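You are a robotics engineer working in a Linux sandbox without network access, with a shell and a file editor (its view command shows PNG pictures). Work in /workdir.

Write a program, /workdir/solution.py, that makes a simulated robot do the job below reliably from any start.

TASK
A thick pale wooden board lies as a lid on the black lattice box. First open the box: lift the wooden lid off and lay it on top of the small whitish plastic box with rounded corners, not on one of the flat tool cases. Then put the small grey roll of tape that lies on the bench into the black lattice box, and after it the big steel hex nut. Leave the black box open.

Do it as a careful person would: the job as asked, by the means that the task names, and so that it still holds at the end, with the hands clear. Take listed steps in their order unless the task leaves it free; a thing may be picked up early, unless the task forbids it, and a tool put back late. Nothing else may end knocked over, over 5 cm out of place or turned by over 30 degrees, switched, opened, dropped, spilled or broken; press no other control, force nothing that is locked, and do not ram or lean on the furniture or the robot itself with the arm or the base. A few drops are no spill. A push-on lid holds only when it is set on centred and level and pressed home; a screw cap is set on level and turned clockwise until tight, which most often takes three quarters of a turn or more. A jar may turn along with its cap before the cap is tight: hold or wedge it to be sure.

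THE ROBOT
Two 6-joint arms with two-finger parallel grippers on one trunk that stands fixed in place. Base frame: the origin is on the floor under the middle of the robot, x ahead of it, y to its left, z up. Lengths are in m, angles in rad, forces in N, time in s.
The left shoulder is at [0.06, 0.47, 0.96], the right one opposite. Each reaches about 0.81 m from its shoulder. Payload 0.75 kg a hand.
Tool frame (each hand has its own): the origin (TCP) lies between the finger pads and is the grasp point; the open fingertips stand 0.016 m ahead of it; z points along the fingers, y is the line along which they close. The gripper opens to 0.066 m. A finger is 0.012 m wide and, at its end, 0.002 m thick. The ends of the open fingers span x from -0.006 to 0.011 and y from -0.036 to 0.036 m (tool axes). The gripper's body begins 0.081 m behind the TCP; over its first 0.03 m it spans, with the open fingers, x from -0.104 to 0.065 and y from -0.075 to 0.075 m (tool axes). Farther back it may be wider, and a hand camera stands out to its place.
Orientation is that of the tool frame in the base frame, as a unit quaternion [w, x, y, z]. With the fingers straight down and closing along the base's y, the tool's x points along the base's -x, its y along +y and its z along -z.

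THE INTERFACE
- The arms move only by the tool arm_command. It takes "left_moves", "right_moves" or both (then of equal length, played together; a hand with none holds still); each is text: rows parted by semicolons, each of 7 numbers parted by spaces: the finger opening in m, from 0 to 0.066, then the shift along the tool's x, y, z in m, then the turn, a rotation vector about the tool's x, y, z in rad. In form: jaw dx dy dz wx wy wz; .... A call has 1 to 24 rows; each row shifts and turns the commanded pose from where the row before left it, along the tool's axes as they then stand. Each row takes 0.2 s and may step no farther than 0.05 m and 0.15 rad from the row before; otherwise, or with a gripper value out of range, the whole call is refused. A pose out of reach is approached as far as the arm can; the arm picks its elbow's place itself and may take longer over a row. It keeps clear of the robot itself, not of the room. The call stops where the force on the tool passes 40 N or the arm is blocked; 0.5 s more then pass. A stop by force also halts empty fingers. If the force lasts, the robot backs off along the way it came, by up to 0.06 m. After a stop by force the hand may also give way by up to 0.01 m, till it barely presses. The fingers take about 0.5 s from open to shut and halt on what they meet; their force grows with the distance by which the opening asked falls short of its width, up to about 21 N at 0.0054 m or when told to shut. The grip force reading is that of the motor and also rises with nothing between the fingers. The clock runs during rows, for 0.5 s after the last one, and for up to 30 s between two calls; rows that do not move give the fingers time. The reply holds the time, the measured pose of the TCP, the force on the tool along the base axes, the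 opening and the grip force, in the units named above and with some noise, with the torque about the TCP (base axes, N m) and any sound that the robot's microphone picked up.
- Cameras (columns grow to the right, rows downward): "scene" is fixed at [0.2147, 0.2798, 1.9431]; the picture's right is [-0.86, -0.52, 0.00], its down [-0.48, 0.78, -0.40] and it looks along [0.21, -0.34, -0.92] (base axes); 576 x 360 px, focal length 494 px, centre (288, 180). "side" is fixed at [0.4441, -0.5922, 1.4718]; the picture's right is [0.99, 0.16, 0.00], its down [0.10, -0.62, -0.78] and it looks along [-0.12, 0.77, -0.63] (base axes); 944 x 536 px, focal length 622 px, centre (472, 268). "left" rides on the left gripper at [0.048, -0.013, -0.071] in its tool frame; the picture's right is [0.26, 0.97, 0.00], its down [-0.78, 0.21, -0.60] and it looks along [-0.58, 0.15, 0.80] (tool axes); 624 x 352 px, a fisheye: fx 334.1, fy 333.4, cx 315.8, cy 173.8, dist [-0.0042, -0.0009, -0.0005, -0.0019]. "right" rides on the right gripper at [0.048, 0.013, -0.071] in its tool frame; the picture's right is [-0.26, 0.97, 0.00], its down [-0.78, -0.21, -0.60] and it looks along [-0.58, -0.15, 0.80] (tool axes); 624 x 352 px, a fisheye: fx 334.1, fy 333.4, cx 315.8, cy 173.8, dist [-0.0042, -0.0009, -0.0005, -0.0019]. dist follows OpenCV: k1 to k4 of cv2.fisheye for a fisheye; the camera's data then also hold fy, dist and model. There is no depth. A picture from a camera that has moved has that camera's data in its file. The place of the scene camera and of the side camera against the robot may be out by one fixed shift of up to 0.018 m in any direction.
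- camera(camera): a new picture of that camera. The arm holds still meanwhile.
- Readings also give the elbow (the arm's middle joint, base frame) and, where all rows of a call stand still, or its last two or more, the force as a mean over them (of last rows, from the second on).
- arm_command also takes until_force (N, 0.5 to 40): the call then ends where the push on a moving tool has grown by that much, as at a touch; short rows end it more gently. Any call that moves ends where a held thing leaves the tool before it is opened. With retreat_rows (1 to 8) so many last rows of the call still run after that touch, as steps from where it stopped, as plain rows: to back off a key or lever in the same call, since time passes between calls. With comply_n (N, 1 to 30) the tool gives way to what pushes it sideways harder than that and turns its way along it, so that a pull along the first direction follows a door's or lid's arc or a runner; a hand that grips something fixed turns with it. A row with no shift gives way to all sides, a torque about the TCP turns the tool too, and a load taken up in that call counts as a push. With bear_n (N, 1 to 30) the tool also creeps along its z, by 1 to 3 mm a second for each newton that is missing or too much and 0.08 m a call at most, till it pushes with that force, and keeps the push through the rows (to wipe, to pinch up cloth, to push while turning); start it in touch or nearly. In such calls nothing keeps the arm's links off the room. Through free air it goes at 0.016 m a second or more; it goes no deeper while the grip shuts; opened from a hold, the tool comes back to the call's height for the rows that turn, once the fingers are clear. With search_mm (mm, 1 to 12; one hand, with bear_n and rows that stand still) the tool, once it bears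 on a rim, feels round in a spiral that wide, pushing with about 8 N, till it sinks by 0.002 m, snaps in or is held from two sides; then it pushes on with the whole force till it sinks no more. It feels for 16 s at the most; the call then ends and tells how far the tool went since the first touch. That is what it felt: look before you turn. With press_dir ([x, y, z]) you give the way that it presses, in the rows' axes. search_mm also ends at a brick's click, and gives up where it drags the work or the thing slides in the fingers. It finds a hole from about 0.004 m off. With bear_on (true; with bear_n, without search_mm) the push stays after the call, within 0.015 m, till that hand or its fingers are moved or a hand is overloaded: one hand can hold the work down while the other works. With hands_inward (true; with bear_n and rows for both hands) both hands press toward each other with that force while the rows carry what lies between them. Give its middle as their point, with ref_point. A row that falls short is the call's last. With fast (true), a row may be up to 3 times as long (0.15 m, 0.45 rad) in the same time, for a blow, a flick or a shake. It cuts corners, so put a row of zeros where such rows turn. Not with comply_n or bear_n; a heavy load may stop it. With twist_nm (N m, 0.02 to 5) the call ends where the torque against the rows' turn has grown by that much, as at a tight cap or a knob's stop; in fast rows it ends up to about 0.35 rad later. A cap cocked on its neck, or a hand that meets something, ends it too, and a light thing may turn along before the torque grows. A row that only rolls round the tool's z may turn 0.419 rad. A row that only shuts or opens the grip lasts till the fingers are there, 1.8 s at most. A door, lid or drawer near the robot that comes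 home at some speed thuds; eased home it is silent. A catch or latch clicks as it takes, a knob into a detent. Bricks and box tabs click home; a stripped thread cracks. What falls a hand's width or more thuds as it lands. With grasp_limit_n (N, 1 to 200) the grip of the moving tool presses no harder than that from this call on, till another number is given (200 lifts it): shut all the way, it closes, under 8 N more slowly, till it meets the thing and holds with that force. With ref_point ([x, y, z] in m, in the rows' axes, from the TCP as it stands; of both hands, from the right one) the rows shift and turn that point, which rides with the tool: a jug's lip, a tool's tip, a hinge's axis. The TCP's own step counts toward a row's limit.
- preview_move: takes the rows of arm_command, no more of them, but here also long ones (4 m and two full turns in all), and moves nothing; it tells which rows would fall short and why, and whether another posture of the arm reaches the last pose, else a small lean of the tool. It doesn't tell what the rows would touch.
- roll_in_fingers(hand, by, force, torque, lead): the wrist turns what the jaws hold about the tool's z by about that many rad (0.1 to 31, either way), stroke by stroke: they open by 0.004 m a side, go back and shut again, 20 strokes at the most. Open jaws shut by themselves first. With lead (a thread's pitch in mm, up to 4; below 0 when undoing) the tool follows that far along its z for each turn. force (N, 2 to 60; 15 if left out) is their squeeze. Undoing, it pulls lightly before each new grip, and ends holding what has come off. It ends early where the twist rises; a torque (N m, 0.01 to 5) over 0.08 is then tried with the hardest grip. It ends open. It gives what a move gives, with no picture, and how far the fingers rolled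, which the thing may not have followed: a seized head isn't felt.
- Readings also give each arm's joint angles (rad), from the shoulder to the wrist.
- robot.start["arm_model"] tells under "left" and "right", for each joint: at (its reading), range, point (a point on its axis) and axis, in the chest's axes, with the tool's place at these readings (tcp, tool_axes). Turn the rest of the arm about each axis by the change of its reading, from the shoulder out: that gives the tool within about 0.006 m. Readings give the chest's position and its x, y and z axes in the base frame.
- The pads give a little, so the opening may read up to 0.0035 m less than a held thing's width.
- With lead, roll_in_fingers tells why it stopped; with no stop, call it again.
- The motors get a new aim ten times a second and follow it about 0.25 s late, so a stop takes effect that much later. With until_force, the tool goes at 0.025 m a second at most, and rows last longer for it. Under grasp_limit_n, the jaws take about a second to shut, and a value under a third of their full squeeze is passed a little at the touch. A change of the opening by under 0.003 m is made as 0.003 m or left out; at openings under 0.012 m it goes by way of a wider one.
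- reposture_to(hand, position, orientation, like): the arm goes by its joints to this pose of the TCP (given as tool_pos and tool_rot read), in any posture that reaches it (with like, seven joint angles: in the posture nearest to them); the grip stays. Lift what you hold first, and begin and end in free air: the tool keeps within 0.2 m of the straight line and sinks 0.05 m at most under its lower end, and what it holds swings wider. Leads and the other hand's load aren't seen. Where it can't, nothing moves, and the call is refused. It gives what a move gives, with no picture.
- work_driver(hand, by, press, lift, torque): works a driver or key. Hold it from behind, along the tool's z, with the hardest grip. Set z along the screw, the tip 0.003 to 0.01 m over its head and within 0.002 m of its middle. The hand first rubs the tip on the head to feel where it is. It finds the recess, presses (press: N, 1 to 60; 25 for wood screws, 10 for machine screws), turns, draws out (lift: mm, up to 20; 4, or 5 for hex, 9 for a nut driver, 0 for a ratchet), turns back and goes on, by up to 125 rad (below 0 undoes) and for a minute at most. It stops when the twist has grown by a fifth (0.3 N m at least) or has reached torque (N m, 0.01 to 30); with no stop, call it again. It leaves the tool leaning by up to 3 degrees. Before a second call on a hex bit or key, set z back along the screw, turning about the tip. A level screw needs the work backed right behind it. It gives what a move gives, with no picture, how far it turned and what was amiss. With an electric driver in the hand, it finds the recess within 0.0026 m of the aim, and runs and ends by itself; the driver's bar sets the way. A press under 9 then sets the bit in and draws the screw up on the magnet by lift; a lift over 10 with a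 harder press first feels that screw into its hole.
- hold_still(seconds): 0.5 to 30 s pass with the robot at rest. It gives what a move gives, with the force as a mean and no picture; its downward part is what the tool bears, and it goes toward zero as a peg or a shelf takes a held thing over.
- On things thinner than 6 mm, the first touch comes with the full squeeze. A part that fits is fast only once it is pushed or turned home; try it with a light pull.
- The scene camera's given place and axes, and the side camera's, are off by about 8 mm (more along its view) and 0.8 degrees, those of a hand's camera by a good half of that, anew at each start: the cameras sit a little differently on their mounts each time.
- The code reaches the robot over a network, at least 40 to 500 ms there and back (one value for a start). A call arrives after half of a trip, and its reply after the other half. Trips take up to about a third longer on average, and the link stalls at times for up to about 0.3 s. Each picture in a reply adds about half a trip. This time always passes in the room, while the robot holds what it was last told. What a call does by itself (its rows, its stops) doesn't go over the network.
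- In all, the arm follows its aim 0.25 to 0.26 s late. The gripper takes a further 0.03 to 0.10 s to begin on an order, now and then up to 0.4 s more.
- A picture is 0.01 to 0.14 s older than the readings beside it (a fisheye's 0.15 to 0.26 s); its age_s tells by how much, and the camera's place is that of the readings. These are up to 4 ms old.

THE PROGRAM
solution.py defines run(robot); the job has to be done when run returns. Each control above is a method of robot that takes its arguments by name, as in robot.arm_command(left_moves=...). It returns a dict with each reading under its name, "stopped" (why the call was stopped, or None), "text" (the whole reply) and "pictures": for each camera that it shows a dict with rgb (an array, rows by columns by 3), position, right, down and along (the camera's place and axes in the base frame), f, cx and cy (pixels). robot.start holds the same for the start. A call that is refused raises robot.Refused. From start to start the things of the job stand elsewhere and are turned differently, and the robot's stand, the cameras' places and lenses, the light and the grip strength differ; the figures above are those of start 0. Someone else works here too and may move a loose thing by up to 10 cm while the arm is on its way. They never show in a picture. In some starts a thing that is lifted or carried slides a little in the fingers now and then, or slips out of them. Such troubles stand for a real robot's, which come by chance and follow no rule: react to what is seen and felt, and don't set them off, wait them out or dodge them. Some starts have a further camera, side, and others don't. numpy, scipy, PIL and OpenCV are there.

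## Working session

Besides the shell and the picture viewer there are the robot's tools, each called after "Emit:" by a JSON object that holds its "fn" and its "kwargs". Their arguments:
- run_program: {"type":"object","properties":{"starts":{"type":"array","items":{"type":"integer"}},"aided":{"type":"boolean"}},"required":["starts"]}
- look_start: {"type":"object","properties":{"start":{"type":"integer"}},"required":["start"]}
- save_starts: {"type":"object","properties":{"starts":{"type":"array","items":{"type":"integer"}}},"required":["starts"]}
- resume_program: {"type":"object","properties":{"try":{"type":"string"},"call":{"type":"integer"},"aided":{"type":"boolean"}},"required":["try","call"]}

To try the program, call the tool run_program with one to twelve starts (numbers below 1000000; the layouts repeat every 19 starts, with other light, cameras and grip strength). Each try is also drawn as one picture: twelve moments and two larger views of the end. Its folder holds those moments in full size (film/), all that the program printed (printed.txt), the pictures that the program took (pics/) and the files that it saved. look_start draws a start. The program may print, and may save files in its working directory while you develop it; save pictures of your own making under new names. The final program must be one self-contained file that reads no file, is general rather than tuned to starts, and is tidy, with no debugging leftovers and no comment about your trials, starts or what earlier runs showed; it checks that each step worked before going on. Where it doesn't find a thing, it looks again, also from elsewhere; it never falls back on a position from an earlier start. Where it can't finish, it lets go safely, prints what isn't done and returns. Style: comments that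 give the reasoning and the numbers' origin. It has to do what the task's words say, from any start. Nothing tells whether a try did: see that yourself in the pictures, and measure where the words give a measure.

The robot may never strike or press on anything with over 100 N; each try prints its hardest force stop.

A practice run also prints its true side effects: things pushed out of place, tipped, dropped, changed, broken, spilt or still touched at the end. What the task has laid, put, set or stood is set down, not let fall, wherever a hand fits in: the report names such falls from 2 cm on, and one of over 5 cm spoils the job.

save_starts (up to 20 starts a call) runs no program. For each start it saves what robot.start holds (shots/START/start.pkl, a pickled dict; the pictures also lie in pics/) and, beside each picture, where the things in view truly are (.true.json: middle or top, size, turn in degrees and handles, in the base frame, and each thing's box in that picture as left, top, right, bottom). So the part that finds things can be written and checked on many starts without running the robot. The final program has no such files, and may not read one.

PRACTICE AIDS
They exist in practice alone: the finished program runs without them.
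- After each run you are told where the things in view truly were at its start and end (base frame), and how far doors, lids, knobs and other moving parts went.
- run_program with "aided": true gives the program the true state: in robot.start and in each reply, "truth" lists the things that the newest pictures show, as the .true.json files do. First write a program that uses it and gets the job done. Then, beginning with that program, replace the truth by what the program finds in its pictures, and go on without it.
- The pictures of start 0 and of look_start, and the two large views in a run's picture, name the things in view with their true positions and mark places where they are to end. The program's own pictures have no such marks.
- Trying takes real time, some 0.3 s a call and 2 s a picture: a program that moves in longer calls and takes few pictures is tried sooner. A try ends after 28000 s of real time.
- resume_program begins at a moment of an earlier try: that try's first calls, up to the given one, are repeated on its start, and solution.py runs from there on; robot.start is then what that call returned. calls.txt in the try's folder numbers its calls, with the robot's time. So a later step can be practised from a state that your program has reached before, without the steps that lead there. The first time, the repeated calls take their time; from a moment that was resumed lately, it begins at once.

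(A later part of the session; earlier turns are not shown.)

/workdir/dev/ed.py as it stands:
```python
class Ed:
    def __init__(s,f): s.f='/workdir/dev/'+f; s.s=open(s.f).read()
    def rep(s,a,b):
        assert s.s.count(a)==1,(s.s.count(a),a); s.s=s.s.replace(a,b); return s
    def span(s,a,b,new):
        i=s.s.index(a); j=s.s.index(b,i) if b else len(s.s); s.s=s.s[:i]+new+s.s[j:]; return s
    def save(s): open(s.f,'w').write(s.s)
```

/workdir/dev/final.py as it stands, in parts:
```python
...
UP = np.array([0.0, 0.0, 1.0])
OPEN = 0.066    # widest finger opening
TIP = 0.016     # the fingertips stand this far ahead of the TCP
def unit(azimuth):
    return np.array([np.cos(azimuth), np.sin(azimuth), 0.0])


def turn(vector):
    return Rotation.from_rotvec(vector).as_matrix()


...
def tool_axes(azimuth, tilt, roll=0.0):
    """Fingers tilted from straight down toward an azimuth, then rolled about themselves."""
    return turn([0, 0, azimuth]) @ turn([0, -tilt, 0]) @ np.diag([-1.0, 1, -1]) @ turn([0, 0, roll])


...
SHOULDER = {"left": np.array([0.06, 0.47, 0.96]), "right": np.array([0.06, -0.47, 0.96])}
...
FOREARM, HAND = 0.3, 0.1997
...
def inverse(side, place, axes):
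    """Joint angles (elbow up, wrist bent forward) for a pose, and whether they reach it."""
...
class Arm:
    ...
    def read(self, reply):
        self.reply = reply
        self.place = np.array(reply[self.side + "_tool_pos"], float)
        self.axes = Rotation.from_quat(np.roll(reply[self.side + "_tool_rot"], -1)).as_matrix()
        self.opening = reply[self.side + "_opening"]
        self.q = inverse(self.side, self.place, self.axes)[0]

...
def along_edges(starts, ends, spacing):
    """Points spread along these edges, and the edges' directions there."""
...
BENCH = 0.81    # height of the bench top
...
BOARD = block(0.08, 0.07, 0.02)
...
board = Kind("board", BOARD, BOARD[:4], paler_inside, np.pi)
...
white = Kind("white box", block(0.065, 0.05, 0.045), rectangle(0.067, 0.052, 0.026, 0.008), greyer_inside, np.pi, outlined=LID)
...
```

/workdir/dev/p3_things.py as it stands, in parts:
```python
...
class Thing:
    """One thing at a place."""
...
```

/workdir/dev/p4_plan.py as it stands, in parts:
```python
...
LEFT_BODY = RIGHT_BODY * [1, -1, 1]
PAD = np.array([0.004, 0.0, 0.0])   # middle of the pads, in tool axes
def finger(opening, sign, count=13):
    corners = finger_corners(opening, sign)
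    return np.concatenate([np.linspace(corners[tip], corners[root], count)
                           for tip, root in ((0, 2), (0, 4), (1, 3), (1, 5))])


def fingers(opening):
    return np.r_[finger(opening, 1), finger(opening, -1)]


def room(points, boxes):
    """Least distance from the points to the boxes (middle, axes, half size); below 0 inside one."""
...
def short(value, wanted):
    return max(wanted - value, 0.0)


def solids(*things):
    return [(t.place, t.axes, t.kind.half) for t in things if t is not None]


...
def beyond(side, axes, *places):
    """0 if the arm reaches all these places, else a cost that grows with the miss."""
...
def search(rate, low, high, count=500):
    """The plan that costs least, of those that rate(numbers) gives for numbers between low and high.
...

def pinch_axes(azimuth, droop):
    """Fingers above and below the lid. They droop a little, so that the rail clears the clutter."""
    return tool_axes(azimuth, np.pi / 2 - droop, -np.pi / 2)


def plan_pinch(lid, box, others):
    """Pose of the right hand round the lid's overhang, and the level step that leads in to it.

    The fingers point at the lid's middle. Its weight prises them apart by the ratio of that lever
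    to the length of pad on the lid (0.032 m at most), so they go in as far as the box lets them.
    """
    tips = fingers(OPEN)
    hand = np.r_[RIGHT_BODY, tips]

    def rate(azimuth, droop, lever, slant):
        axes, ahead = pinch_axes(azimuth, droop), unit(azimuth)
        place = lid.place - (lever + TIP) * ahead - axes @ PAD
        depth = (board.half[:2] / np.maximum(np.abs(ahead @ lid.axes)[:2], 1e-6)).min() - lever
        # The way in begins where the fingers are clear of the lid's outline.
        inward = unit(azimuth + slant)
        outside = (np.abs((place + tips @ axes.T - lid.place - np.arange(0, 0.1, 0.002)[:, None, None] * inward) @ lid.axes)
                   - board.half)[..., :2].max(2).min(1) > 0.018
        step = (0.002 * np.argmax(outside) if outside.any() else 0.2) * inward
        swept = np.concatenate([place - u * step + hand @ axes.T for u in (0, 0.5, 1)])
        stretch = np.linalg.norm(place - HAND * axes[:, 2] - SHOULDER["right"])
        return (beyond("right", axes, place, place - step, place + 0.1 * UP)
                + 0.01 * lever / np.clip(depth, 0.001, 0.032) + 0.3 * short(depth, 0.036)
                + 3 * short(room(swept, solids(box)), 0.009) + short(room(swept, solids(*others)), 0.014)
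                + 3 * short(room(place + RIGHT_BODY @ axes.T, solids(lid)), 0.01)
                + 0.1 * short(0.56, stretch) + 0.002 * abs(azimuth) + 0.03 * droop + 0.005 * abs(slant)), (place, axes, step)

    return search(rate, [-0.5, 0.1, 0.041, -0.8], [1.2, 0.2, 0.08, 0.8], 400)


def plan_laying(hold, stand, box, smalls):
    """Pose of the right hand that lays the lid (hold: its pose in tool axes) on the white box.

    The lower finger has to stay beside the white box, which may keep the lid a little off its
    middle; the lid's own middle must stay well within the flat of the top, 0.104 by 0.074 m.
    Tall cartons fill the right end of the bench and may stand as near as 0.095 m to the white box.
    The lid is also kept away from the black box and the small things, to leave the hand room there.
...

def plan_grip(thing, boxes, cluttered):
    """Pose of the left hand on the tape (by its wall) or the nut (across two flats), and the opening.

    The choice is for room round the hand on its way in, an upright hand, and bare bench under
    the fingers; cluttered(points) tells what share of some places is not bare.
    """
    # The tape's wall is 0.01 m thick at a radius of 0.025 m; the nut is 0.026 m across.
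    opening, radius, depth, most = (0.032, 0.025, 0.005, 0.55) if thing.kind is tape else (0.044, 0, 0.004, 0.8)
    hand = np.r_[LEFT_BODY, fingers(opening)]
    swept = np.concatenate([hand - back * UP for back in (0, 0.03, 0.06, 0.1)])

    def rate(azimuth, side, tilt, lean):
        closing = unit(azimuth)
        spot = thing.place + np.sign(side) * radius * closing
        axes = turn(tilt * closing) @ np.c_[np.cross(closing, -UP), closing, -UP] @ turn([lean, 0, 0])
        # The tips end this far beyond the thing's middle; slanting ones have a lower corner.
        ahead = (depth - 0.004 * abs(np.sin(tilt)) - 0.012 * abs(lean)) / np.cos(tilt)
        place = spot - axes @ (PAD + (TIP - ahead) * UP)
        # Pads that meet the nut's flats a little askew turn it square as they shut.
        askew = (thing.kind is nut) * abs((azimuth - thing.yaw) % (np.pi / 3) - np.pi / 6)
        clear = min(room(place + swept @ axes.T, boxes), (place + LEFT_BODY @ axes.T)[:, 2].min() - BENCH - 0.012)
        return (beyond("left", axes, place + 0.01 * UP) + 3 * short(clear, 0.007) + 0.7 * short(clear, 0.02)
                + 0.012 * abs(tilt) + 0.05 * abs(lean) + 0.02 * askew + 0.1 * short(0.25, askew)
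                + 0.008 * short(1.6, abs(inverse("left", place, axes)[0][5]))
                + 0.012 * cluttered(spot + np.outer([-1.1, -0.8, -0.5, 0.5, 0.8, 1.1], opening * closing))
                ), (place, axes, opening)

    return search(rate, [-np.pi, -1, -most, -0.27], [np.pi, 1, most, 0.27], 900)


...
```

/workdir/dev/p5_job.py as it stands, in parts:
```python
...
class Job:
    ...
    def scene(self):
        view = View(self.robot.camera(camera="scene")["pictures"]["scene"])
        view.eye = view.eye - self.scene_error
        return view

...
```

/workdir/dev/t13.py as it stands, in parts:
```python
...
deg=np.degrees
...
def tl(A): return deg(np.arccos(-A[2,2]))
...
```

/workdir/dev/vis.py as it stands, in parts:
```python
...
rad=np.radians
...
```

Emit:
{"fn": "resume_program", "kwargs": {"try": "011_start16", "call": 60, "aided": true}}

```text
start 16: the program ran to its end; ended at 176 s after 36 calls; force stops 1, the hardest at 40 N; side effects: shelf board is still touched; picture: runs/022_start16/film.png
truly, at the start (base frame, m): shelf board middle [0.47, 0.18, 0.92], turned 90.0 degrees; screw assortment box middle [0.454, -0.052, 0.855], turned 8.0 degrees; tape roll middle [0.34, 0.05, 0.827], turned 0.0 degrees; plastic basket middle [0.47, 0.18, 0.855], turned 0.0 degrees; hex nut middle [0.408, 0.054, 0.816], turned 86.0 degrees; bundled rag middle [0.309, -0.03, 0.827], turned 0.0 degrees; screwdriver middle [0.284, -0.161, 0.821], turned 80.0 degrees; pump guide sheet middle [0.301, 0.264, 0.81], its own corners [[0.246, 0.17, 0.81], [0.366, 0.177, 0.81], [0.355, 0.357, 0.81], [0.235, 0.35, 0.811]], 100% lying open; hex bolt middle [0.298, 0.392, 0.817], turned 30.0 degrees; work glove middle [0.499, 0.328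, 0.824], turned 92.0 degrees; heater guide sheet middle [0.67, -0.12, 0.97], its own corners [[0.769, -0.212, 0.97], [0.781, -0.043, 0.97], [0.571, -0.028, 0.97], [0.559, -0.197, 0.97]], 100% lying open; cardboard box middle [0.385, -0.4, 0.91], turned 2.0 degrees; work glove middle [0.377, 0.533, 0.852], turned 100.0 degrees; cardboard box middle [0.67, -0.12, 0.89], turned 0.0 degrees; work glove middle [0.358, 0.528, 0.824], turned 70.0 degrees
truly, at the end (base frame, m): shelf board middle [0.745, 0.021, 0.992], turned 79.0 degrees; screw assortment box middle [0.454, -0.052, 0.855], turned 8.0 degrees; tape roll middle [0.34, 0.05, 0.827], turned 0.0 degrees; plastic basket middle [0.47, 0.18, 0.855], turned 0.0 degrees; hex nut middle [0.408, 0.054, 0.816], turned 86.0 degrees; heater guide sheet middle [0.669, -0.121, 0.97], its own corners [[0.768, -0.213, 0.97], [0.78, -0.044, 0.97], [0.571, -0.029, 0.97], [0.559, -0.198, 0.97]], 100% lying open; screwdriver middle [0.71, 0.088, 0.821], turned -81.0 degrees; cardboard box middle [0.67, -0.12, 0.89], turned 0.0 degrees; pliers middle [0.711, 0.131, 0.815], turned -78.0 degrees; screwdriver middle [0.892, 0.16, 1.05], turned 0.0 degrees; screwdriver middle [0.892, 0.2, 1.027], turned 0.0 degrees; tap set case middle [0.782, 0.301, 0.95], turned 87.0 degrees; driver bit case middle [0.781, 0.302, 0.9], turned 92.0 degrees; screwdriver middle [0.892, 0.24, 1.052], turned 0.0 degrees; screwdriver middle [0.892, -0.196, 0.997], turned 0.0 degrees; cardboard box middle [0.385, -0.4, 0.91], turned 2.0 degrees
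-99] lag [  0  -4 -21  14   3 -10] q 0.35 1.31 tau [ 0.25 -0.06  4.03] F 25 droop 1.6 0.0403
down 8 [ 612   84 1111] rw 0.491 rb 0.719 dq [  1 164  -3] lag [ -1  -8  -8  18  11 -15] q 0.52 1.31 tau [0.06 0.59 2.98] F 17 droop 1.6 0.0403
left arm stopped: stopped in row 10 (left hand): the arm was blocked; the commanded pose is now the measured one
up 10 [ 612   86 1093] rw 0.493 rb 0.717 dq [ -1   4 -22] lag [0 0 0 0 0 0] q 0.52 1.28 tau [-0.23  1.23  0.48] F 3 droop 7.8 0.0403
straighten 8 [ 618   78 1143] rw 0.499 rb 0.728 dq [   1    4 -100] lag [ -1  -4 -20  -2   7   5] q 0.53 1.18 tau [0.14 0.39 4.32] F 29 droop 1.3 0.0403
down 8 [ 635   61 1061] rw 0.523 rb 0.752 dq [ -1 160  -3] lag [  0  -4  -8  18  17 -11] q 0.69 1.18 tau [-0.16  0.31  1.61] F 10 droop 1.6 0.0406
left arm stopped: stopped in row 10 (left hand): the arm was blocked; the commanded pose is now the measured one
up 10 [ 635   63 1042] rw 0.525 rb 0.750 dq [  0   5 -14] lag [0 0 0 0 0 0] q 0.69 1.17 tau [-0.07  1.79  1.04] F 4 droop 7.6 0.0406
straighten 8 [ 642   56 1090] rw 0.532 rb 0.760 dq [  0   3 -96] lag [  0  -3 -24  -2   4   6] q 0.69 1.07 tau [0.21 0.41 3.7 ] F 27 droop 1.4 0.0406
down 8 [ 652   46 1003] rw 0.547 rb 0.775 dq [  0 160   0] lag [  0  -3 -13   4  12   0] q 0.85 1.07 tau [-0.3   0.75  2.05] F 13 droop 1.4 0.0406
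left arm stopped: stopped in row 10 (left hand): the force on the tool passed its limit at 40 N (the readings are from after the stop); the commanded pose is now the measured one
up 10 [654  46 998] rw 0.549 rb 0.776 dq [  0  -1 -27] lag [0 0 0 0 0 0] q 0.85 1.04 tau [ 0.2   0.29 -0.87] F 8 droop 5.1 0.0397
straighten 8 [ 661   38 1034] rw 0.558 rb 0.786 dq [  -1    9 -100] lag [  1  -9 -20  12   5 -21] q 0.86 0.94 tau [-0.86  0.07  3.68] F 33 droop 1.9 0.0397
down 8 [667  36 980] rw 0.564 rb 0.793 dq [  3 120  -6] lag [-3 31 -4 -6  2 33] q 0.98 0.94 tau [ 0.06 -4.53 -1.71] F 9 droop -1.5 0.04
up 10 [667  34 990] rw 0.566 rb 0.793 dq [ -3 -32 -30] lag [  1 -57 -10  -4  -7   0] q 0.95 0.91 tau [-0.32 10.55  3.11] F 27 droop 3.0 0.0403
straighten 8 [ 672   29 1024] rw 0.574 rb 0.801 dq [   0   -5 -113] lag [  1 -52 -16   8  -2 -18] q 0.94 0.80 tau [-0.14  6.6   4.47] F 18 droop 3.6 0.04
down 8 [676  25 985] rw 0.578 rb 0.807 dq [ 3 91 -1] lag [-2 18 -5 11  9 13] q 1.04 0.79 tau [-0.14 -4.18 -1.82] F 8 droop -0.1 0.04
up 10 [676  25 996] rw 0.580 rb 0.806 dq [ -3 -27 -32] lag [  1 -75  -8  -7  -4   6] q 1.01 0.76 tau [ 0.86 13.53  4.47] F 35 droop 3.9 0.0397
```

```bash
cd /workdir; head -30 runs/022_start16/printed.txt | cut -c1-200
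```

```text
up 12 [ 248   46 1090] rw 0.278 rb 0.506 dq [  -6 -187  -35] lag [  6 -13 -15   2  -1  -7] q -0.10 2.27 tau [-0.5   6.63  4.85] F 22 droop 1.4 0.0403
swing 20 [ 455  225 1095] rw 0.279 rb 0.508 dq [604 -15 -17] lag [ 3 -8 -9  9 24 20] q -0.11 2.25 tau [-0.72  5.14  4.3 ] F 18 droop 2.2 0.0403
straighten 8 [ 469  216 1127] rw 0.295 rb 0.525 dq [   9   -2 -115] lag [ -7  -6 -14  -4  22  35] q -0.11 2.14 tau [-0.14  5.78  5.34] F 20 droop 1.8 0.0403
down 8 [ 482  202 1094] rw 0.315 rb 0.543 dq [ -6 125  -1] lag [-1 29 -3 17 27 16] q 0.01 2.14 tau [ 0.3  -0.12  3.43] F 14 droop 0.3 0.0403
up 10 [ 477  206 1117] rw 0.308 rb 0.537 dq [ -1 -72 -29] lag [  0 -20  -9   8  15  26] q -0.06 2.11 tau [-0.21  7.58  5.57] F 23 droop 2.3 0.0403
straighten 8 [ 487  196 1151] rw 0.322 rb 0.552 dq [   2   -2 -118] lag [ -1 -18 -11   5  17  31] q -0.06 1.99 tau [-0.64  7.52  5.73] F 22 droop 2.1 0.0403
down 8 [ 503  183 1119] rw 0.343 rb 0.572 dq [  2 113   0] lag [-3 29 -1 20 34 15] q 0.05 1.99 tau [ 0.56 -0.05  2.83] F 12 droop 0.5 0.0403
up 10 [ 496  189 1142] rw 0.334 rb 0.563 dq [  0 -69 -26] lag [ -3 -22 -10   7  20  29] q -0.02 1.96 tau [-0.53  7.58  5.53] F 21 droop 2.5 0.0403
straighten 8 [ 504  182 1177] rw 0.344 rb 0.574 dq [   2   -2 -116] lag [ -5 -21 -14   4  20  33] q -0.02 1.85 tau [-0.64  7.35  5.4 ] F 20 droop 2.3 0.0403
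down 8 [ 521  166 1143] rw 0.368 rb 0.597 dq [ -2 114  -1] lag [-3 26 -2 21 27 17] q 0.10 1.84 tau [ 0.3  -0.52  3.13] F 15 droop 0.3 0.0403
up 10 [ 512  174 1168] rw 0.356 rb 0.586 dq [  1 -70 -26] lag [ -4 -25 -12   7  19  31] q 0.03 1.82 tau [-0.57  7.38  5.18] F 19 droop 2.5 0.0403
straighten 8 [ 518  169 1204] rw 0.363 rb 0.593 dq [   0   -2 -119] lag [ -4 -23 -13  18  18  21] q 0.02 1.70 tau [-0.47  7.59  5.54] F 19 droop 2.5 0.0403
down 8 [ 536  150 1169] rw 0.389 rb 0.620 dq [  0 112  -1] lag [-3 25 -2 27 30  9] q 0.14 1.70 tau [ 0.11 -0.39  3.32] F 17 droop 0.4 0.0403
up 10 [ 526  160 1195] rw 0.376 rb 0.605 dq [ -1 -67 -28] lag [ -3 -27 -10  18  15  19] q 0.07 1.67 tau [-0.52  7.83  5.21] F 19 droop 2.6 0.0403
straighten 8 [ 530  159 1231] rw 0.379 rb 0.608 dq [   3   -2 -117] lag [ -5 -25 -13  23  14  16] q 0.07 1.56 tau [-0.91  7.83  5.27] F 18 droop 2.6 0.0403
down 8 [ 550  138 1196] rw 0.408 rb 0.638 dq [ -1 111  -2] lag [-5 24 -1 32 26  9] q 0.18 1.55 tau [0.25 0.11 3.16] F 16 droop 0.2 0.0403
left arm stopped: stopped in row 10 (left hand): the arm was blocked; the commanded pose is now the measured one
up 10 [ 552  138 1179] rw 0.410 rb 0.638 dq [  1   6 -25] lag [0 0 0 0 0 0] q 0.18 1.53 tau [0.27 1.25 0.59] F 3 droop 6.5 0.0403
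straighten 8 [ 555  138 1225] rw 0.413 rb 0.641 dq [ -1   1 -96] lag [  1  -1 -24   8  -2   3] q 0.19 1.43 tau [ 1.08 -0.23  4.28] F 25 droop 1.5 0.0403
down 8 [ 583  111 1155] rw 0.452 rb 0.680 dq [  0 163  -4] lag [  1  -4  -9  25   6 -14] q 0.35 1.43 tau [0.42 0.36 2.74] F 15 droop 1.5 0.0403
left arm stopped: stopped in row 10 (left hand): the arm was blocked; the commanded pose is now the measured one
up 10 [ 584  113 1139] rw 0.454 rb 0.678 dq [  1   2 -19] lag [0 0 0 0 0 0] q 0.35 1.41 tau [-0.22  1.96  0.93] F 4 droop 7.7 0.0403
straighten 8 [ 588  107 1187] rw 0.459 rb 0.687 dq [  0   4 -99] lag [  0  -4 -21  14   3 -10] q 0.35 1.31 tau [ 0.25 -0.06  4.03] F 25 droop 1.6 0.0403
down 8 [ 612   84 1111] rw 0.491 rb 0.719 dq [  1 164  -3] lag [ -1  -8  -8  18  11 -15] q 0.52 1.31 tau [0.06 0.59 2.98] F 17 droop 1.6 0.0403
left arm stopped: stopped in row 10 (left hand): the arm was blocked; the commanded pose is now the measured one
up 10 [ 612   86 1093] rw 0.493 rb 0.717 dq [ -1   4 -22] lag [0 0 0 0 0 0] q 0.52 1.28 tau [-0.23  1.23  0.48] F 3 droop 7.8 0.0403
straighten 8 [ 618   78 1143] rw 0.499 rb 0.728 dq [   1    4 -100] lag [ -1  -4 -20  -2   7   5] q 0.53 1.18 tau [0.14 0.39 4.32] F 29 droop 1.3 0.0403
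down 8 [ 635   61 1061] rw 0.523 rb 0.752 dq [ -1 160  -3] lag [  0  -4  -8  18  17 -11] q 0.69 1.18 tau [-0.16  0.31  1.61] F 10 droop 1.6 0.0406
left arm stopped: stopped in row 10 (left hand): the arm was blocked; the commanded pose is now the measured one
up 10 [ 635   63 1042] rw 0.525 rb 0.750 dq [  0   5 -14] lag [0 0 0 0 0 0] q 0.69 1.17 tau [-0.07  1.79  1.04] F 4 droop 7.6 0.0406
```

```bash
cd /workdir/dev; cat t13.py; python - <<'E'
import json,glob
for s in (4,12,13,16,15,2,10):
    for t in json.load(open(glob.glob('../shots/%d/pics/*scene.true.json'%s)[0])):
        if t['name'] in('cardboard box','screw assortment box') or (s==10 and 'glove' in t['name']): print(s,{k:v for k,v in t.items() if k!='box'})
E
```

```text
exec(open('/workdir/dev/vis.py').read()); exec(open('/workdir/dev/p4_plan.py').read())
import time
deg=np.degrees
def az(A): return deg(np.arctan2(A[1,2],A[0,2]))
def tl(A): return deg(np.arccos(-A[2,2]))
for s in (map(int,sys.argv[1:]) if sys.argv[1:] else range(19)):
    T=true_start(s); g=lambda n,k,d=0: Thing(k,T[n]['centre'],rad(T[n]['yaw'])+d)
    lid,box,st,tp,nt=g('shelf board',board),g('plastic basket',basket),g('screw assortment box',white),g('tape roll',tape),g('hex nut',nut,np.pi/6)
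    rag=[(np.array(T['bundled rag']['centre']),np.eye(3),np.array([.048,.035,.017]))]
    cart=[(np.array([tp.place[0]+.045,tp.place[1]-.45,.91]),turn([0,0,rad(2)]),np.array([.1,.13,.1]))]
    u=box.axes[:,0]*(1 if box.axes[:,0]@unit(.6)<0 else -1); t0=time.time()
    P=plan_push(lid,u,.078); o='%2d push tilt %2.0f lean %2.0f cl %2.0f'%(s,tl(P[1]),deg(P[1][2,1]),1e3*room(P[0]+LEFT_BODY@P[1].T,solids(lid)))
    lid=Thing(board,lid.place+.078*u,lid.yaw); p,A,stp=plan_pinch(lid,box,[st,tp,nt]); hold=Thing(board,A.T@(lid.place-p),A.T@lid.axes)
    H=np.r_[RIGHT_BODY,fingers(OPEN)]; f=unit(rad(az(A))); edge=(board.half[:2]/np.abs(f@lid.axes)[:2]).min(); r=hold.place[2]-TIP
    o+=' | pinch dr %2.0f in %3.0f/%2.0f'%(90-tl(A),deg(np.arctan2(stp[1],stp[0])),np.linalg.norm(stp)*1e3); o+=' az %2.0f r %2.0f d %2.0f cl %2.0f'%(az(A),r*1e3,(edge-r)*1e3,1e3*min(room(p-u*stp+H@A.T,solids(st,tp)+rag) for u in(0,.5,1)))
    p,A=plan_laying(hold,st,box,[tp,nt]); lid=Thing(board,p+A@hold.place,A@hold.axes); lid=Thing(board,lid.place,lid.yaw); L=lid.place+surface(-board.half,board.half)@lid.axes.T
    o+=' | lay az %3.0f off %3.0f %3.0f fin %2.0f cart %3.0f %3.0f bask %3.0f rag %2.0f'%(az(A),*((lid.place-st.place)@st.axes)[:2]*1e3,1e3*room(p+H@A.T,solids(st)),1e3*room(L,cart),1e3*min(room(p-b*A[:,2]+H@A.T,cart) for b in(0,.06)),1e3*room(L,solids(box)),1e3*room(p+H@A.T,rag+solids(tp)))
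    inside=[]
    for t,oth in((tp,[nt]),(nt,[])):
        B=solids(lid,st,box,*oth); p,A,op=plan_grip(t,B,lambda pts:np.mean([room(q[None],rag)<.003 for q in pts])); Hh=np.r_[LEFT_BODY,fingers(op)]
        o+=' | ln %2.0f'%deg(A[2,1]); o+=' %s tilt %2.0f q6 %4.1f cl %2.0f'%(t.kind.name,tl(A),inverse('left',p,A)[0][5],1e3*room(p+Hh@A.T,B+rag))
        hold=Thing(t.kind,A.T@(t.place-p),A.T@t.axes); p,A=plan_setting(hold,A,op,box,solids(lid,*inside)); n=Thing(t.kind,p+A@hold.place,A@hold.axes)
        o+=' set %3.0f ask %2.0f cl %2.0f'%(((n.place-box.place)@box.axes)[0]*1e3,deg(np.arccos(min(n.axes[2,2],1))),1e3*room(p+Hh@A.T,walls(box)+solids(lid,*inside))); inside.append(Thing(t.kind,n.place,0))
    print(o,'%.1fs'%(time.time()-t0))Traceback (most recent call last):
  File "<stdin>", line 4, in <module>
TypeError: string indices must be integers, not 'str'
```

```bash
cd /workdir/dev; grep -n "def " vis.py; python - <<'E'
import json,glob
for s in (4,12,13,16,15,2,10):
    j=json.load(open(glob.glob('../shots/%d/pics/*scene.true.json'%s)[0]))
    L=[v for v in j.values() if isinstance(v,list)][0]
    for t in L:
        if t['name'] in('cardboard box','screw assortment box') or (s==10 and 'glove' in t['name']): print(s,{k:v for k,v in t.items() if k!='box'})
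E
```

```text
5:def start(s): return pickle.load(open(f'/workdir/shots/{s}/start.pkl','rb'))
6:def true_start(s):
11:def pose(r,h): return np.array(r[h+'_tool_pos'],float),Rotation.from_quat(np.roll(r[h+'_tool_rot'],-1)).as_matrix()
12:def canvas(v,k=1): return cv2.resize(np.ascontiguousarray(v.picture['rgb'][...,::-1]),None,fx=k,fy=k,interpolation=cv2.INTER_CUBIC)
13:def dots(im,v,pts,col,k=1,r=1):
16:def sheet(ims,cols,out):
21:def label(im,t,y=16): cv2.putText(im,t,(4,y),0,.5,(0,0,0),3); cv2.putText(im,t,(4,y),0,.5,(0,255,255),1); return im
24:    def __init__(s,st,h):
28:    def view(s,pic,opening=.066):
32:def tpose(t): return np.array(t['centre'],float),turn([0,0,rad(t['yaw'])])
33:def pics(L,cam):
4 {'name': 'screw assortment box', 'centre': [0.543, -0.051, 0.855], 'size': [0.13, 0.103, 0.09], 'yaw': -87.0, 'tilt': 0, 'foot_top_z': [0.81, 0.9]}
12 {'name': 'screw assortment box', 'centre': [0.445, -0.032, 0.855], 'size': [0.13, 0.103, 0.09], 'yaw': -92.0, 'tilt': 0, 'foot_top_z': [0.81, 0.9]}
12 {'name': 'cardboard box', 'centre': [0.385, -0.4, 0.91], 'size': [0.2, 0.26, 0.2], 'yaw': 2.0, 'tilt': 0, 'foot_top_z': [0.81, 1.01]}
12 {'name': 'cardboard box', 'centre': [0.67, -0.12, 0.89], 'size': [0.22, 0.2, 0.16], 'yaw': 0.0, 'tilt': 0, 'foot_top_z': [0.81, 0.97]}
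13 {'name': 'screw assortment box', 'centre': [0.524, -0.092, 0.855], 'size': [0.13, 0.103, 0.09], 'yaw': -87.0, 'tilt': 0, 'foot_top_z': [0.81, 0.9]}
13 {'name': 'cardboard box', 'centre': [0.435, -0.4, 0.91], 'size': [0.2, 0.26, 0.2], 'yaw': 2.0, 'tilt': 0, 'foot_top_z': [0.81, 1.01]}
16 {'name': 'screw assortment box', 'centre': [0.454, -0.052, 0.855], 'size': [0.13, 0.103, 0.09], 'yaw': 8.0, 'tilt': 0, 'foot_top_z': [0.81, 0.9]}
16 {'name': 'cardboard box', 'centre': [0.385, -0.4, 0.91], 'size': [0.2, 0.26, 0.2], 'yaw': 2.0, 'tilt': 0, 'foot_top_z': [0.81, 1.01]}
16 {'name': 'cardboard box', 'centre': [0.67, -0.12, 0.89], 'size': [0.22, 0.2, 0.16], 'yaw': 0.0, 'tilt': 0, 'foot_top_z': [0.81, 0.97]}
15 {'name': 'screw assortment box', 'centre': [0.548, -0.225, 0.855], 'size': [0.13, 0.103, 0.09], 'yaw': 149.0, 'tilt': 0, 'foot_top_z': [0.81, 0.9]}
15 {'name': 'cardboard box', 'centre': [0.485, -0.45, 0.91], 'size': [0.2, 0.26, 0.2], 'yaw': 2.0, 'tilt': 0, 'foot_top_z': [0.81, 1.01]}
2 {'name': 'screw assortment box', 'centre': [0.455, -0.223, 0.855], 'size': [0.13, 0.103, 0.09], 'yaw': 66.0, 'tilt': 0, 'foot_top_z': [0.81, 0.9]}
2 {'name': 'cardboard box', 'centre': [0.385, -0.45, 0.91], 'size': [0.2, 0.26, 0.2], 'yaw': 2.0, 'tilt': 0, 'foot_top_z': [0.81, 1.01]}
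2 {'name': 'cardboard box', 'centre': [0.67, -0.17, 0.89], 'size': [0.22, 0.2, 0.16], 'yaw': 0.0, 'tilt': 0, 'foot_top_z': [0.81, 0.97]}
10 {'name': 'screw assortment box', 'centre': [0.464, -0.171, 0.855], 'size': [0.13, 0.103, 0.09], 'yaw': -4.0, 'tilt': 0, 'foot_top_z': [0.81, 0.9]}
10 {'name': 'cardboard box', 'centre': [0.435, -0.4, 0.91], 'size': [0.2, 0.26, 0.2], 'yaw': 2.0, 'tilt': 0, 'foot_top_z': [0.81, 1.01]}
10 {'name': 'work glove', 'centre': [0.549, 0.328, 0.824], 'size': [0.138, 0.245, 0.028], 'yaw': 92.0, 'tilt': 0, 'foot_top_z': [0.81, 0.838]}
10 {'name': 'work glove', 'centre': [0.427, 0.533, 0.852], 'size': [0.138, 0.245, 0.028], 'yaw': 100.0, 'tilt': 0, 'foot_top_z': [0.838, 0.866]}
10 {'name': 'work glove', 'centre': [0.408, 0.528, 0.824], 'size': [0.138, 0.245, 0.028], 'yaw': 70.0, 'tilt': 0, 'foot_top_z': [0.81, 0.838]}
```

```bash
cd /workdir/dev; cp p4_plan.py p4_old.py; cp p5_job.py p5_old.py; python - <<'E'
from ed import Ed
e=Ed('p4_plan.py')
s=open('p4_plan.py').read()
a=s.index('def pinch_axes'); b=s.index('def plan_grip')
new='''def pinch_axes(azimuth, droop):
    """Fingers above and below the lid. They droop a little, so that the rail clears the clutter."""
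    return tool_axes(azimuth, np.pi / 2 - droop, np.pi / 2)


def heading(axes):
    """Azimuth in which the fingers point."""
    return np.arctan2(axes[1, 2], axes[0, 2])


def plan_pinch(lid, box, others, laying):
    """Pose of the hand round the lid's overhang, and the level step that leads in to it.

    The fingers point at the lid's middle. Its weight prises them apart by the ratio of that lever
    to the length of pad on the lid (0.032 m at most), so they go in as far as the box lets them.
    The lid should come to lie square to the bench when the hand has turned to the azimuth of laying.
    """
    tips = fingers(OPEN)
    hand = np.r_[LEFT_BODY, tips]

    def rate(azimuth, droop, lever, slant):
        axes, ahead = pinch_axes(azimuth, droop), unit(azimuth)
        place = lid.place - (lever + TIP) * ahead - axes @ PAD
        depth = (board.half[:2] / np.maximum(np.abs(ahead @ lid.axes)[:2], 1e-6)).min() - lever
        # The way in begins where the fingers are clear of the lid's outline.
        inward = unit(azimuth + slant)
        outside = (np.abs((place + tips @ axes.T - lid.place - np.arange(0, 0.1, 0.002)[:, None, None] * inward) @ lid.axes)
                   - board.half)[..., :2].max(2).min(1) > 0.018
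        step = (0.002 * np.argmax(outside) if outside.any() else 0.2) * inward
        swept = np.concatenate([place - u * step + hand @ axes.T for u in (0, 0.5, 1)])
        return (beyond("left", axes, place, place - step, place + 0.1 * UP)
                + 0.01 * lever / np.clip(depth, 0.001, 0.032) + 0.3 * short(depth, 0.034)
                + 3 * short(room(swept, solids(box)), 0.009) + short(room(swept, solids(*others)), 0.014)
                + 3 * short(room(place + LEFT_BODY @ axes.T, solids(lid)), 0.01)
                + 0.5 * short(LIFTING - 0.04, leverage(place, axes)) + 0.03 * droop + 0.005 * abs(slant)
                + 0.006 * abs(np.sin(2 * (lid.yaw + laying - azimuth)))), (place, axes, step)

    return search(rate, [-1.8, 0.1, 0.041, -0.8], [0.4, 0.2, 0.08, 0.8], 500)


LIFTING = 0.47


def leverage(place, axes):
    wrist = (place - HAND * axes[:, 2] - SHOULDER["left"])[:2]
    return (wrist + 0.11 * axes[:2, 2]) @ wrist / np.linalg.norm(wrist)


def plan_laying(hold, stand, box, smalls):
    """Pose of the hand that lays the lid (hold: its pose in tool axes) on the white box.

    The lower finger has to stay beside the white box, which keeps the lid a little off its middle;
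    the lid's own middle must stay well within the flat of the top, 0.104 by 0.074 m.
    Tall cartons line the back and the right end of the bench, so the lid juts out that way as
    little as it can. It is also kept from the black box and the small things, to leave room there.
    """
    columns = [(place, axes, half + 0.2 * UP) for place, axes, half in solids(box, *smalls)]
    outline = along_edges(BOARD[:4], np.roll(BOARD[:4], -1, 0), 0.008)[0] @ hold.axes.T + hold.place
    tips = fingers(OPEN)
    clutter = BENCH + 0.036     # rags, gloves and tools lie no higher

    def rate(azimuth, droop, x, y):
        axes = pinch_axes(azimuth, droop)
        place = stand.place + stand.axes @ [x, y, white.half[2] + board.half[2] + 0.03 * droop] - axes @ hold.place
        lid, body = place + outline @ axes.T, place + LEFT_BODY @ axes.T
        jut = (lid - stand.place) * [1, -1, 0]
        stretch = np.linalg.norm(place - HAND * axes[:, 2] - SHOULDER["left"])
        return (beyond("left", axes, place, place - 0.06 * unit(azimuth), place + 0.03 * UP)
                + np.hypot(x, y) + 3 * short(min(0.052 - abs(x), 0.037 - abs(y)), 0.02)
                + 3 * short(room(place + tips @ axes.T, solids(stand)), 0.002)
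                + 0.4 * short(0.062, jut[:, 0].max()) + 0.6 * short(0.088, jut[:, 1].max())
                + 3 * short(room(np.r_[body, body - 0.04 * unit(azimuth)], solids(box, *smalls)), 0.008)
                + short(body[:, 2].min(), clutter + 0.008) + 0.03 * droop + 0.4 * short(0.55, stretch)
                + 3 * short(room(lid, columns[:1]), 0.014)
                + sum(weight * short(room(lid, [column]), 0.035)
                      for column, weight in zip(columns, (0.2, 0.3, 1.2)))), (place, axes)

    return search(rate, [-1.6, 0.02, -0.04, -0.03], [0.6, 0.22, 0.04, 0.03], 700)


'''
open('p4_plan.py','w').write(s[:a]+new+s[b:])
s=open('t13.py').read()
s=s.replace("cart=[(np.array([tp.place[0]+.045,tp.place[1]-.45,.91]),turn([0,0,rad(2)]),np.array([.1,.13,.1]))]","cart=[(np.array([tp.place[0]+.045,tp.place[1]-.45,.91]),turn([0,0,rad(2)]),np.array([.1,.13,.1])),(np.array([tp.place[0]+.33,tp.place[1]-.17,.89]),np.eye(3),np.array([.11,.1,.08]))]")
s=s.replace("box.axes[:,0]@unit(.6)<0","box.axes[:,0]@unit(-.6)<0").replace("RIGHT_BODY","LEFT_BODY")
s=s.replace("p,A,stp=plan_pinch(lid,box,[st,tp,nt]);","nom=Thing(board,PAD+0.058*UP,pinch_axes(0,0).T@turn([0,0,np.pi/4])); nom.kind=board; a0=heading(plan_laying(nom,st,box,[tp,nt])[1]); p,A,stp=plan_pinch(lid,box,[st,tp,nt],a0); A0=pinch_axes(heading(A),0); lev=leverage(p,A);")
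s=s.replace("hold=Thing(board,A.T@(lid.place-p),A.T@lid.axes)\n","hold=Thing(board,A0.T@(lid.place-p),A0.T@lid.axes)\n")
s=s.replace("o+=' | pinch dr","o+=' | lev %.2f'%lev; o+=' pinch dr")
s=s.replace("o+=' | lay az","o+=' | a0 %3.0f dr %2.0f q2 %.2f'%(deg(a0),90-tl(A),inverse('left',p,A)[0][2]); o+=' lay az")
s=s.replace("1e3*room(L,cart),1e3*min(room(p-b*A[:,2]+H@A.T,cart) for b in(0,.06))","1e3*room(L,cart[:1]),1e3*room(L,cart[1:])")
s=s.replace("    inside=[]","    print(o); o='      '\n    if os.environ.get('Q'): continue\n    inside=[]").replace("import time","import time,os")
open('t13.py','w').write(s)
E
Q=1 python t13.py
```

```text
 0 push tilt 24 lean -7 cl 33 | lev 0.37 pinch dr  6 in -36/76 az -37 r 41 d 46 cl 129 | a0 -55 dr 13 q2 1.14 lay az -51 off   5  -9 fin  2 cart  14  68 bask 173 rag 39
 1 push tilt 15 lean -0 cl 42 | lev 0.41 pinch dr  7 in  23/62 az 23 r 41 d 36 cl 19 | a0 -57 dr 13 q2 1.55 lay az -67 off  -0   0 fin  2 cart  35  72 bask 189 rag 39
 2 push tilt 13 lean -2 cl 45 | lev 0.33 pinch dr  6 in -40/82 az -40 r 41 d 50 cl 131 | a0 -45 dr  3 q2 1.06 lay az -43 off   1  14 fin  2 cart  18  42 bask 192 rag 10
 3 push tilt 17 lean  1 cl 39 | lev 0.34 pinch dr  6 in -40/80 az -39 r 41 d 49 cl 144 | a0 -44 dr 13 q2 1.44 lay az -49 off   1  -6 fin  2 cart  42  25 bask 100 rag 39
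 4 push tilt 24 lean -7 cl 33 | lev 0.37 pinch dr  6 in -35/74 az -35 r 41 d 45 cl 128 | a0 -35 dr 13 q2 1.58 lay az -34 off   1 -10 fin  2 cart 184   6 bask  33 rag 38
 5 push tilt 18 lean -1 cl 39 | lev 0.33 pinch dr  6 in -33/70 az -33 r 41 d 42 cl 126 | a0 -40 dr 13 q2 1.87 lay az -36 off   3   1 fin -2 cart 189  31 bask  22 rag 38
 6 push tilt 28 lean  7 cl 22 | lev 0.41 pinch dr  6 in -48/82 az -49 r 41 d 49 cl 163 | a0 -38 dr 13 q2 1.45 lay az -39 off  -1 -10 fin  2 cart  69  25 bask  49 rag 39
 7 push tilt 18 lean -1 cl 39 | lev 0.33 pinch dr  6 in -42/84 az -44 r 44 d 53 cl 136 | a0 -44 dr 13 q2 1.34 lay az -43 off  -0  -7 fin  2 cart  45  40 bask 172 rag 40
 8 push tilt 27 lean 10 cl 23 | lev 0.42 pinch dr  6 in -57/82 az -57 r 42 d 50 cl 186 | a0 -45 dr 12 q2 1.08 lay az -49 off  -1   1 fin  2 cart  40  59 bask 113 rag 38
 9 push tilt 18 lean -1 cl 39 | lev 0.33 pinch dr  6 in -39/80 az -43 r 44 d 52 cl 135 | a0 -43 dr 13 q2 1.96 lay az -42 off   0   1 fin  1 cart 196  41 bask  22 rag 40
10 push tilt 33 lean 11 cl 14 | lev 0.43 pinch dr  6 in -48/86 az -49 r 44 d 52 cl 152 | a0 -45 dr 13 q2 1.35 lay az -46 off  -9   1 fin  1 cart  29  74 bask 102 rag 40
11 push tilt 18 lean -1 cl 39 | lev 0.33 pinch dr  6 in -32/70 az -32 r 41 d 41 cl 126 | a0 -32 dr 13 q2 1.84 lay az -31 off  -0  -4 fin  0 cart 177  50 bask  40 rag 38
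12 push tilt  9 lean  0 cl 51 | lev 0.30 pinch dr  7 in -30/70 az -32 r 41 d 41 cl 126 | a0 -32 dr 13 q2 1.85 lay az -31 off  -0  -4 fin  2 cart 155  49 bask  62 rag 38
13 push tilt 18 lean -1 cl 39 | lev 0.33 pinch dr  6 in -33/70 az -33 r 41 d 42 cl 126 | a0 -34 dr 13 q2 1.41 lay az -31 off  -1  -7 fin  2 cart  95  22 bask 121 rag 39
14 push tilt  9 lean  0 cl 51 | lev 0.30 pinch dr  7 in -30/70 az -33 r 41 d 43 cl 127 | a0 -35 dr 13 q2 1.40 lay az -31 off  -0   5 fin  2 cart  46 106 bask 172 rag 39
15 push tilt 39 lean -7 cl 11 | lev 0.40 pinch dr  8 in -44/90 az -44 r 44 d 54 cl 136 | a0 -47 dr  3 q2 0.92 lay az -51 off  26  -6 fin  2 cart  24  52 bask 179 rag 10
16 push tilt  9 lean  0 cl 51 | lev 0.30 pinch dr  6 in -29/68 az -30 r 41 d 40 cl 124 | a0 -30 dr 13 q2 1.58 lay az -24 off -21 -16 fin  2 cart 114  47 bask  94 rag 39
17 push tilt  9 lean  0 cl 51 | lev 0.30 pinch dr  6 in -24/68 az -35 r 41 d 45 cl 128 | a0 -41 dr 13 q2 1.25 lay az -33 off -13  -2 fin  2 cart  17  94 bask 200 rag 40
18 push tilt 13 lean -2 cl 45 | lev 0.33 pinch dr  6 in -39/82 az -40 r 41 d 50 cl 131 | a0 -43 dr 13 q2 1.42 lay az -39 off   1   5 fin  2 cart  89  60 bask 128 rag 39
```

```bash
cd /workdir/dev; python - <<'E'
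from ed import Ed
e=Ed('p4_plan.py')
e.rep('''    outline = along_edges(BOARD[:4], np.roll(BOARD[:4], -1, 0), 0.008)[0] @ hold.axes.T + hold.place
    tips = fingers(OPEN)
    clutter''','''    outline = along_edges(BOARD[:4], np.roll(BOARD[:4], -1, 0), 0.008)[0] @ hold.axes.T + hold.place
    # The lower finger passes the white box's own lid, whose rounded corners are 0.013 m in radius.
    lower, skirt = finger(OPEN, -1), [(stand.place, stand.axes, np.array([0.054, 0.039, 0.2]))]
    clutter''')
e.rep('''        axes = pinch_axes(azimuth, droop)
        place = stand.place + stand.axes @ [x, y, white.half[2] + board.half[2] + 0.03 * droop] - axes @ hold.place
        lid, body = place + outline @ axes.T, place + LEFT_BODY @ axes.T''','''        level, axes = pinch_axes(azimuth, 0), pinch_axes(azimuth, droop)
        place = stand.place + stand.axes @ [x, y, white.half[2] + board.half[2]] - level @ hold.place
        lid, body = place + outline @ level.T, place + LEFT_BODY @ axes.T''')
e.rep("3 * short(room(place + tips @ axes.T, solids(stand)), 0.002)","3 * short(room(place + lower @ axes.T, skirt), 0.013)")
e.rep("[-1.6, 0.02, -0.04, -0.03], [0.6, 0.22, 0.04, 0.03]","[-1.6, 0.06, -0.04, -0.03], [0.6, 0.14, 0.04, 0.03]")
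e.save()
s=open('t13.py').read()
s=s.replace("lid=Thing(board,p+A@hold.place,A@hold.axes); lid=Thing(board,lid.place,lid.yaw)","A0=pinch_axes(heading(A),0); lid=Thing(board,p+A0@hold.place,A0@hold.axes)")
open('t13.py','w').write(s)
E
python t13.py
```

```text
 0 push tilt 24 lean -7 cl 33 | lev 0.37 pinch dr  6 in -37/76 az -37 r 41 d 46 cl 129 | a0 -69 dr  7 q2 1.25 lay az -54 off   8 -17 fin  2 cart  20  69 bask 164 rag 10
       | ln -0 tape tilt  0 q6  0.8 cl 29 set  47 ask  4 cl 16 | ln 10 nut tilt 34 q6 -1.2 cl  7 set -22 ask 31 cl 10 8.5s
 1 push tilt 15 lean -0 cl 42 | lev 0.40 pinch dr  6 in  20/60 az 20 r 41 d 34 cl 24 | a0 -70 dr  7 q2 1.62 lay az -69 off   3 -11 fin  2 cart  45  76 bask 179 rag 11
       | ln -0 tape tilt  0 q6  0.8 cl 21 set  49 ask  0 cl 18 | ln -0 nut tilt  0 q6 -0.5 cl 32 set -21 ask  0 cl 10 8.4s
 2 push tilt 13 lean -2 cl 45 | lev 0.33 pinch dr  6 in -40/82 az -40 r 41 d 50 cl 131 | a0 -45 dr  6 q2 1.06 lay az -44 off  -0  12 fin  2 cart  15  40 bask 193 rag 10
       | ln  0 tape tilt  0 q6  0.8 cl 26 set  45 ask  3 cl 16 | ln -0 nut tilt  0 q6  0.3 cl 27 set -12 ask  0 cl 10 8.2s
 3 push tilt 17 lean  1 cl 39 | lev 0.34 pinch dr  6 in -39/82 az -39 r 41 d 49 cl 144 | a0 -45 dr  7 q2 1.51 lay az -50 off   1 -17 fin  2 cart  45  37 bask  97 rag 11
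       | ln -0 tape tilt  0 q6  0.1 cl  8 set  46 ask  0 cl 19 | ln  0 nut tilt  7 q6 -1.5 cl 20 set -54 ask  5 cl 10 8.4s
 4 push tilt 24 lean -7 cl 33 | lev 0.37 pinch dr  6 in -19/58 az -20 r 41 d 34 cl 114 | a0 -20 dr  8 q2 1.39 lay az -19 off   2 -11 fin  2 cart 183   6 bask  32 rag 12
       | ln  0 tape tilt  0 q6  0.6 cl 20 set -49 ask  4 cl 15 | ln -0 nut tilt  0 q6  0.9 cl 28 set  15 ask  7 cl  9 8.4s
 5 push tilt 18 lean -1 cl 39 | lev 0.40 pinch dr  6 in  16/56 az 16 r 41 d 32 cl 48 | a0   7 dr  6 q2 1.06 lay az  10 off   3   9 fin  2 cart 184  38 bask  21 rag 10
       | ln  0 tape tilt 15 q6  1.7 cl 20 set -48 ask  3 cl 16 | ln  0 nut tilt  0 q6  0.1 cl 22 set   9 ask  1 cl 10 8.3s
 6 push tilt 28 lean  7 cl 22 | lev 0.41 pinch dr  6 in -48/82 az -49 r 41 d 49 cl 163 | a0 -37 dr  7 q2 1.44 lay az -35 off  -1 -17 fin  2 cart  65  29 bask  44 rag 11
       | ln  0 tape tilt  0 q6  1.1 cl 28 set -48 ask  3 cl 16 | ln -0 nut tilt  0 q6 -0.5 cl 46 set  32 ask  9 cl 10 8.6s
 7 push tilt 18 lean -1 cl 39 | lev 0.33 pinch dr  6 in -33/70 az -33 r 41 d 42 cl 126 | a0 -41 dr  7 q2 1.18 lay az -29 off   1 -13 fin  2 cart  43  42 bask 169 rag 11
       | ln -0 tape tilt  0 q6  0.9 cl 28 set  36 ask  0 cl 17 | ln  0 nut tilt  9 q6 -1.6 cl 20 set -21 ask  9 cl 10 8.5s
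 8 push tilt 27 lean 10 cl 23 | lev 0.42 pinch dr  6 in -57/82 az -57 r 42 d 50 cl 186 | a0 -45 dr  7 q2 1.17 lay az -50 off  -3   8 fin  2 cart  43  66 bask 110 rag 10
       | ln  0 tape tilt  0 q6 -1.0 cl 20 set  45 ask  2 cl 16 | ln -0 nut tilt  0 q6  0.1 cl 27 set -35 ask 14 cl  7 8.6s
 9 push tilt 18 lean -1 cl 39 | lev 0.33 pinch dr  6 in -33/70 az -33 r 41 d 42 cl 126 | a0 -33 dr  8 q2 1.94 lay az -32 off  -1  13 fin  2 cart 197  52 bask  20 rag 12
       | ln  0 tape tilt 24 q6  1.3 cl 18 set -48 ask  7 cl 16 | ln  0 nut tilt  0 q6  0.1 cl 32 set   8 ask  1 cl  9 8.6s
10 push tilt 33 lean 11 cl 14 | lev 0.43 pinch dr  6 in -50/84 az -50 r 44 d 50 cl 155 | a0 -73 dr  7 q2 1.38 lay az -73 off  -5   9 fin  2 cart   8  48 bask  91 rag 12
       | ln -0 tape tilt  0 q6  1.5 cl 28 set  48 ask  7 cl 15 | ln  0 nut tilt  0 q6  0.7 cl 67 set -55 ask 23 cl  6 8.7s
11 push tilt 18 lean -1 cl 39 | lev 0.33 pinch dr  6 in -29/66 az -29 r 41 d 39 cl 124 | a0 -29 dr  7 q2 1.80 lay az -25 off   0 -16 fin  2 cart 174  56 bask  36 rag 11
       | ln  1 tape tilt 24 q6  1.5 cl 20 set -47 ask  6 cl 16 | ln -0 nut tilt  2 q6  1.7 cl 10 set  29 ask  1 cl  9 8.2s
12 push tilt  9 lean  0 cl 51 | lev 0.30 pinch dr  6 in -28/66 az -29 r 41 d 39 cl 124 | a0 -29 dr  8 q2 1.81 lay az -26 off  -1 -12 fin  2 cart 156  53 bask  57 rag 12
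       | ln -0 tape tilt 18 q6  1.6 cl 20 set  39 ask  9 cl 16 | ln -0 nut tilt  9 q6 -0.9 cl 20 set -38 ask  3 cl 10 8.5s
13 push tilt 18 lean -1 cl 39 | lev 0.33 pinch dr  6 in -30/68 az -30 r 41 d 40 cl 125 | a0 -30 dr  8 q2 1.36 lay az -25 off   0 -14 fin  2 cart  91  24 bask 117 rag 12
       | ln -0 tape tilt  0 q6  0.5 cl 21 set  49 ask  0 cl 19 | ln -0 nut tilt  0 q6  1.3 cl 12 set -25 ask  1 cl  9 8.8s
14 push tilt  9 lean  0 cl 51 | lev 0.30 pinch dr  7 in -31/70 az -33 r 41 d 42 cl 127 | a0 -33 dr  7 q2 1.37 lay az -28 off  -0  14 fin  2 cart  44 111 bask 168 rag 13
       | ln  0 tape tilt  0 q6 -1.4 cl 21 set -45 ask  1 cl 17 | ln -0 nut tilt  0 q6 -0.2 cl 36 set  18 ask  1 cl 10 9.1s
15 push tilt 39 lean -7 cl 11 | lev 0.40 pinch dr  8 in -44/90 az -44 r 43 d 54 cl 136 | a0 -46 dr  7 q2 0.88 lay az -49 off  23  -5 fin  2 cart  23  53 bask 183 rag 12
       | ln -0 tape tilt  0 q6  0.9 cl 28 set -49 ask  0 cl 17 | ln  0 nut tilt  4 q6  1.4 cl 21 set  45 ask 23 cl 11 8.9s
16 push tilt  9 lean  0 cl 51 | lev 0.30 pinch dr  6 in -28/66 az -27 r 41 d 38 cl 123 | a0 -28 dr  6 q2 1.39 lay az -14 off -27 -17 fin  2 cart 103  43 bask  88 rag 10
       | ln -0 tape tilt  6 q6  0.9 cl 20 set  42 ask  1 cl 16 | ln  5 nut tilt 46 q6 -1.8 cl -0 set -40 ask 26 cl  8 8.6s
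17 push tilt  9 lean  0 cl 51 | lev 0.29 pinch dr  6 in -22/66 az -37 r 41 d 46 cl 129 | a0 -38 dr  7 q2 1.12 lay az -25 off -23  -3 fin  2 cart  10  93 bask 188 rag 27
       | ln  0 tape tilt  0 q6  1.0 cl 27 set  44 ask  0 cl 16 | ln  0 nut tilt  0 q6  1.4 cl 37 set -18 ask  0 cl 10 8.6s
18 push tilt 13 lean -2 cl 45 | lev 0.33 pinch dr  6 in -41/84 az -40 r 41 d 50 cl 131 | a0 -44 dr  7 q2 1.42 lay az -35 off  -0  14 fin  2 cart  88  63 bask 122 rag 10
       | ln -0 tape tilt  0 q6  1.0 cl 25 set  36 ask  0 cl 17 | ln  0 nut tilt  0 q6  1.6 cl 39 set -23 ask  1 cl 10 8.8s
```

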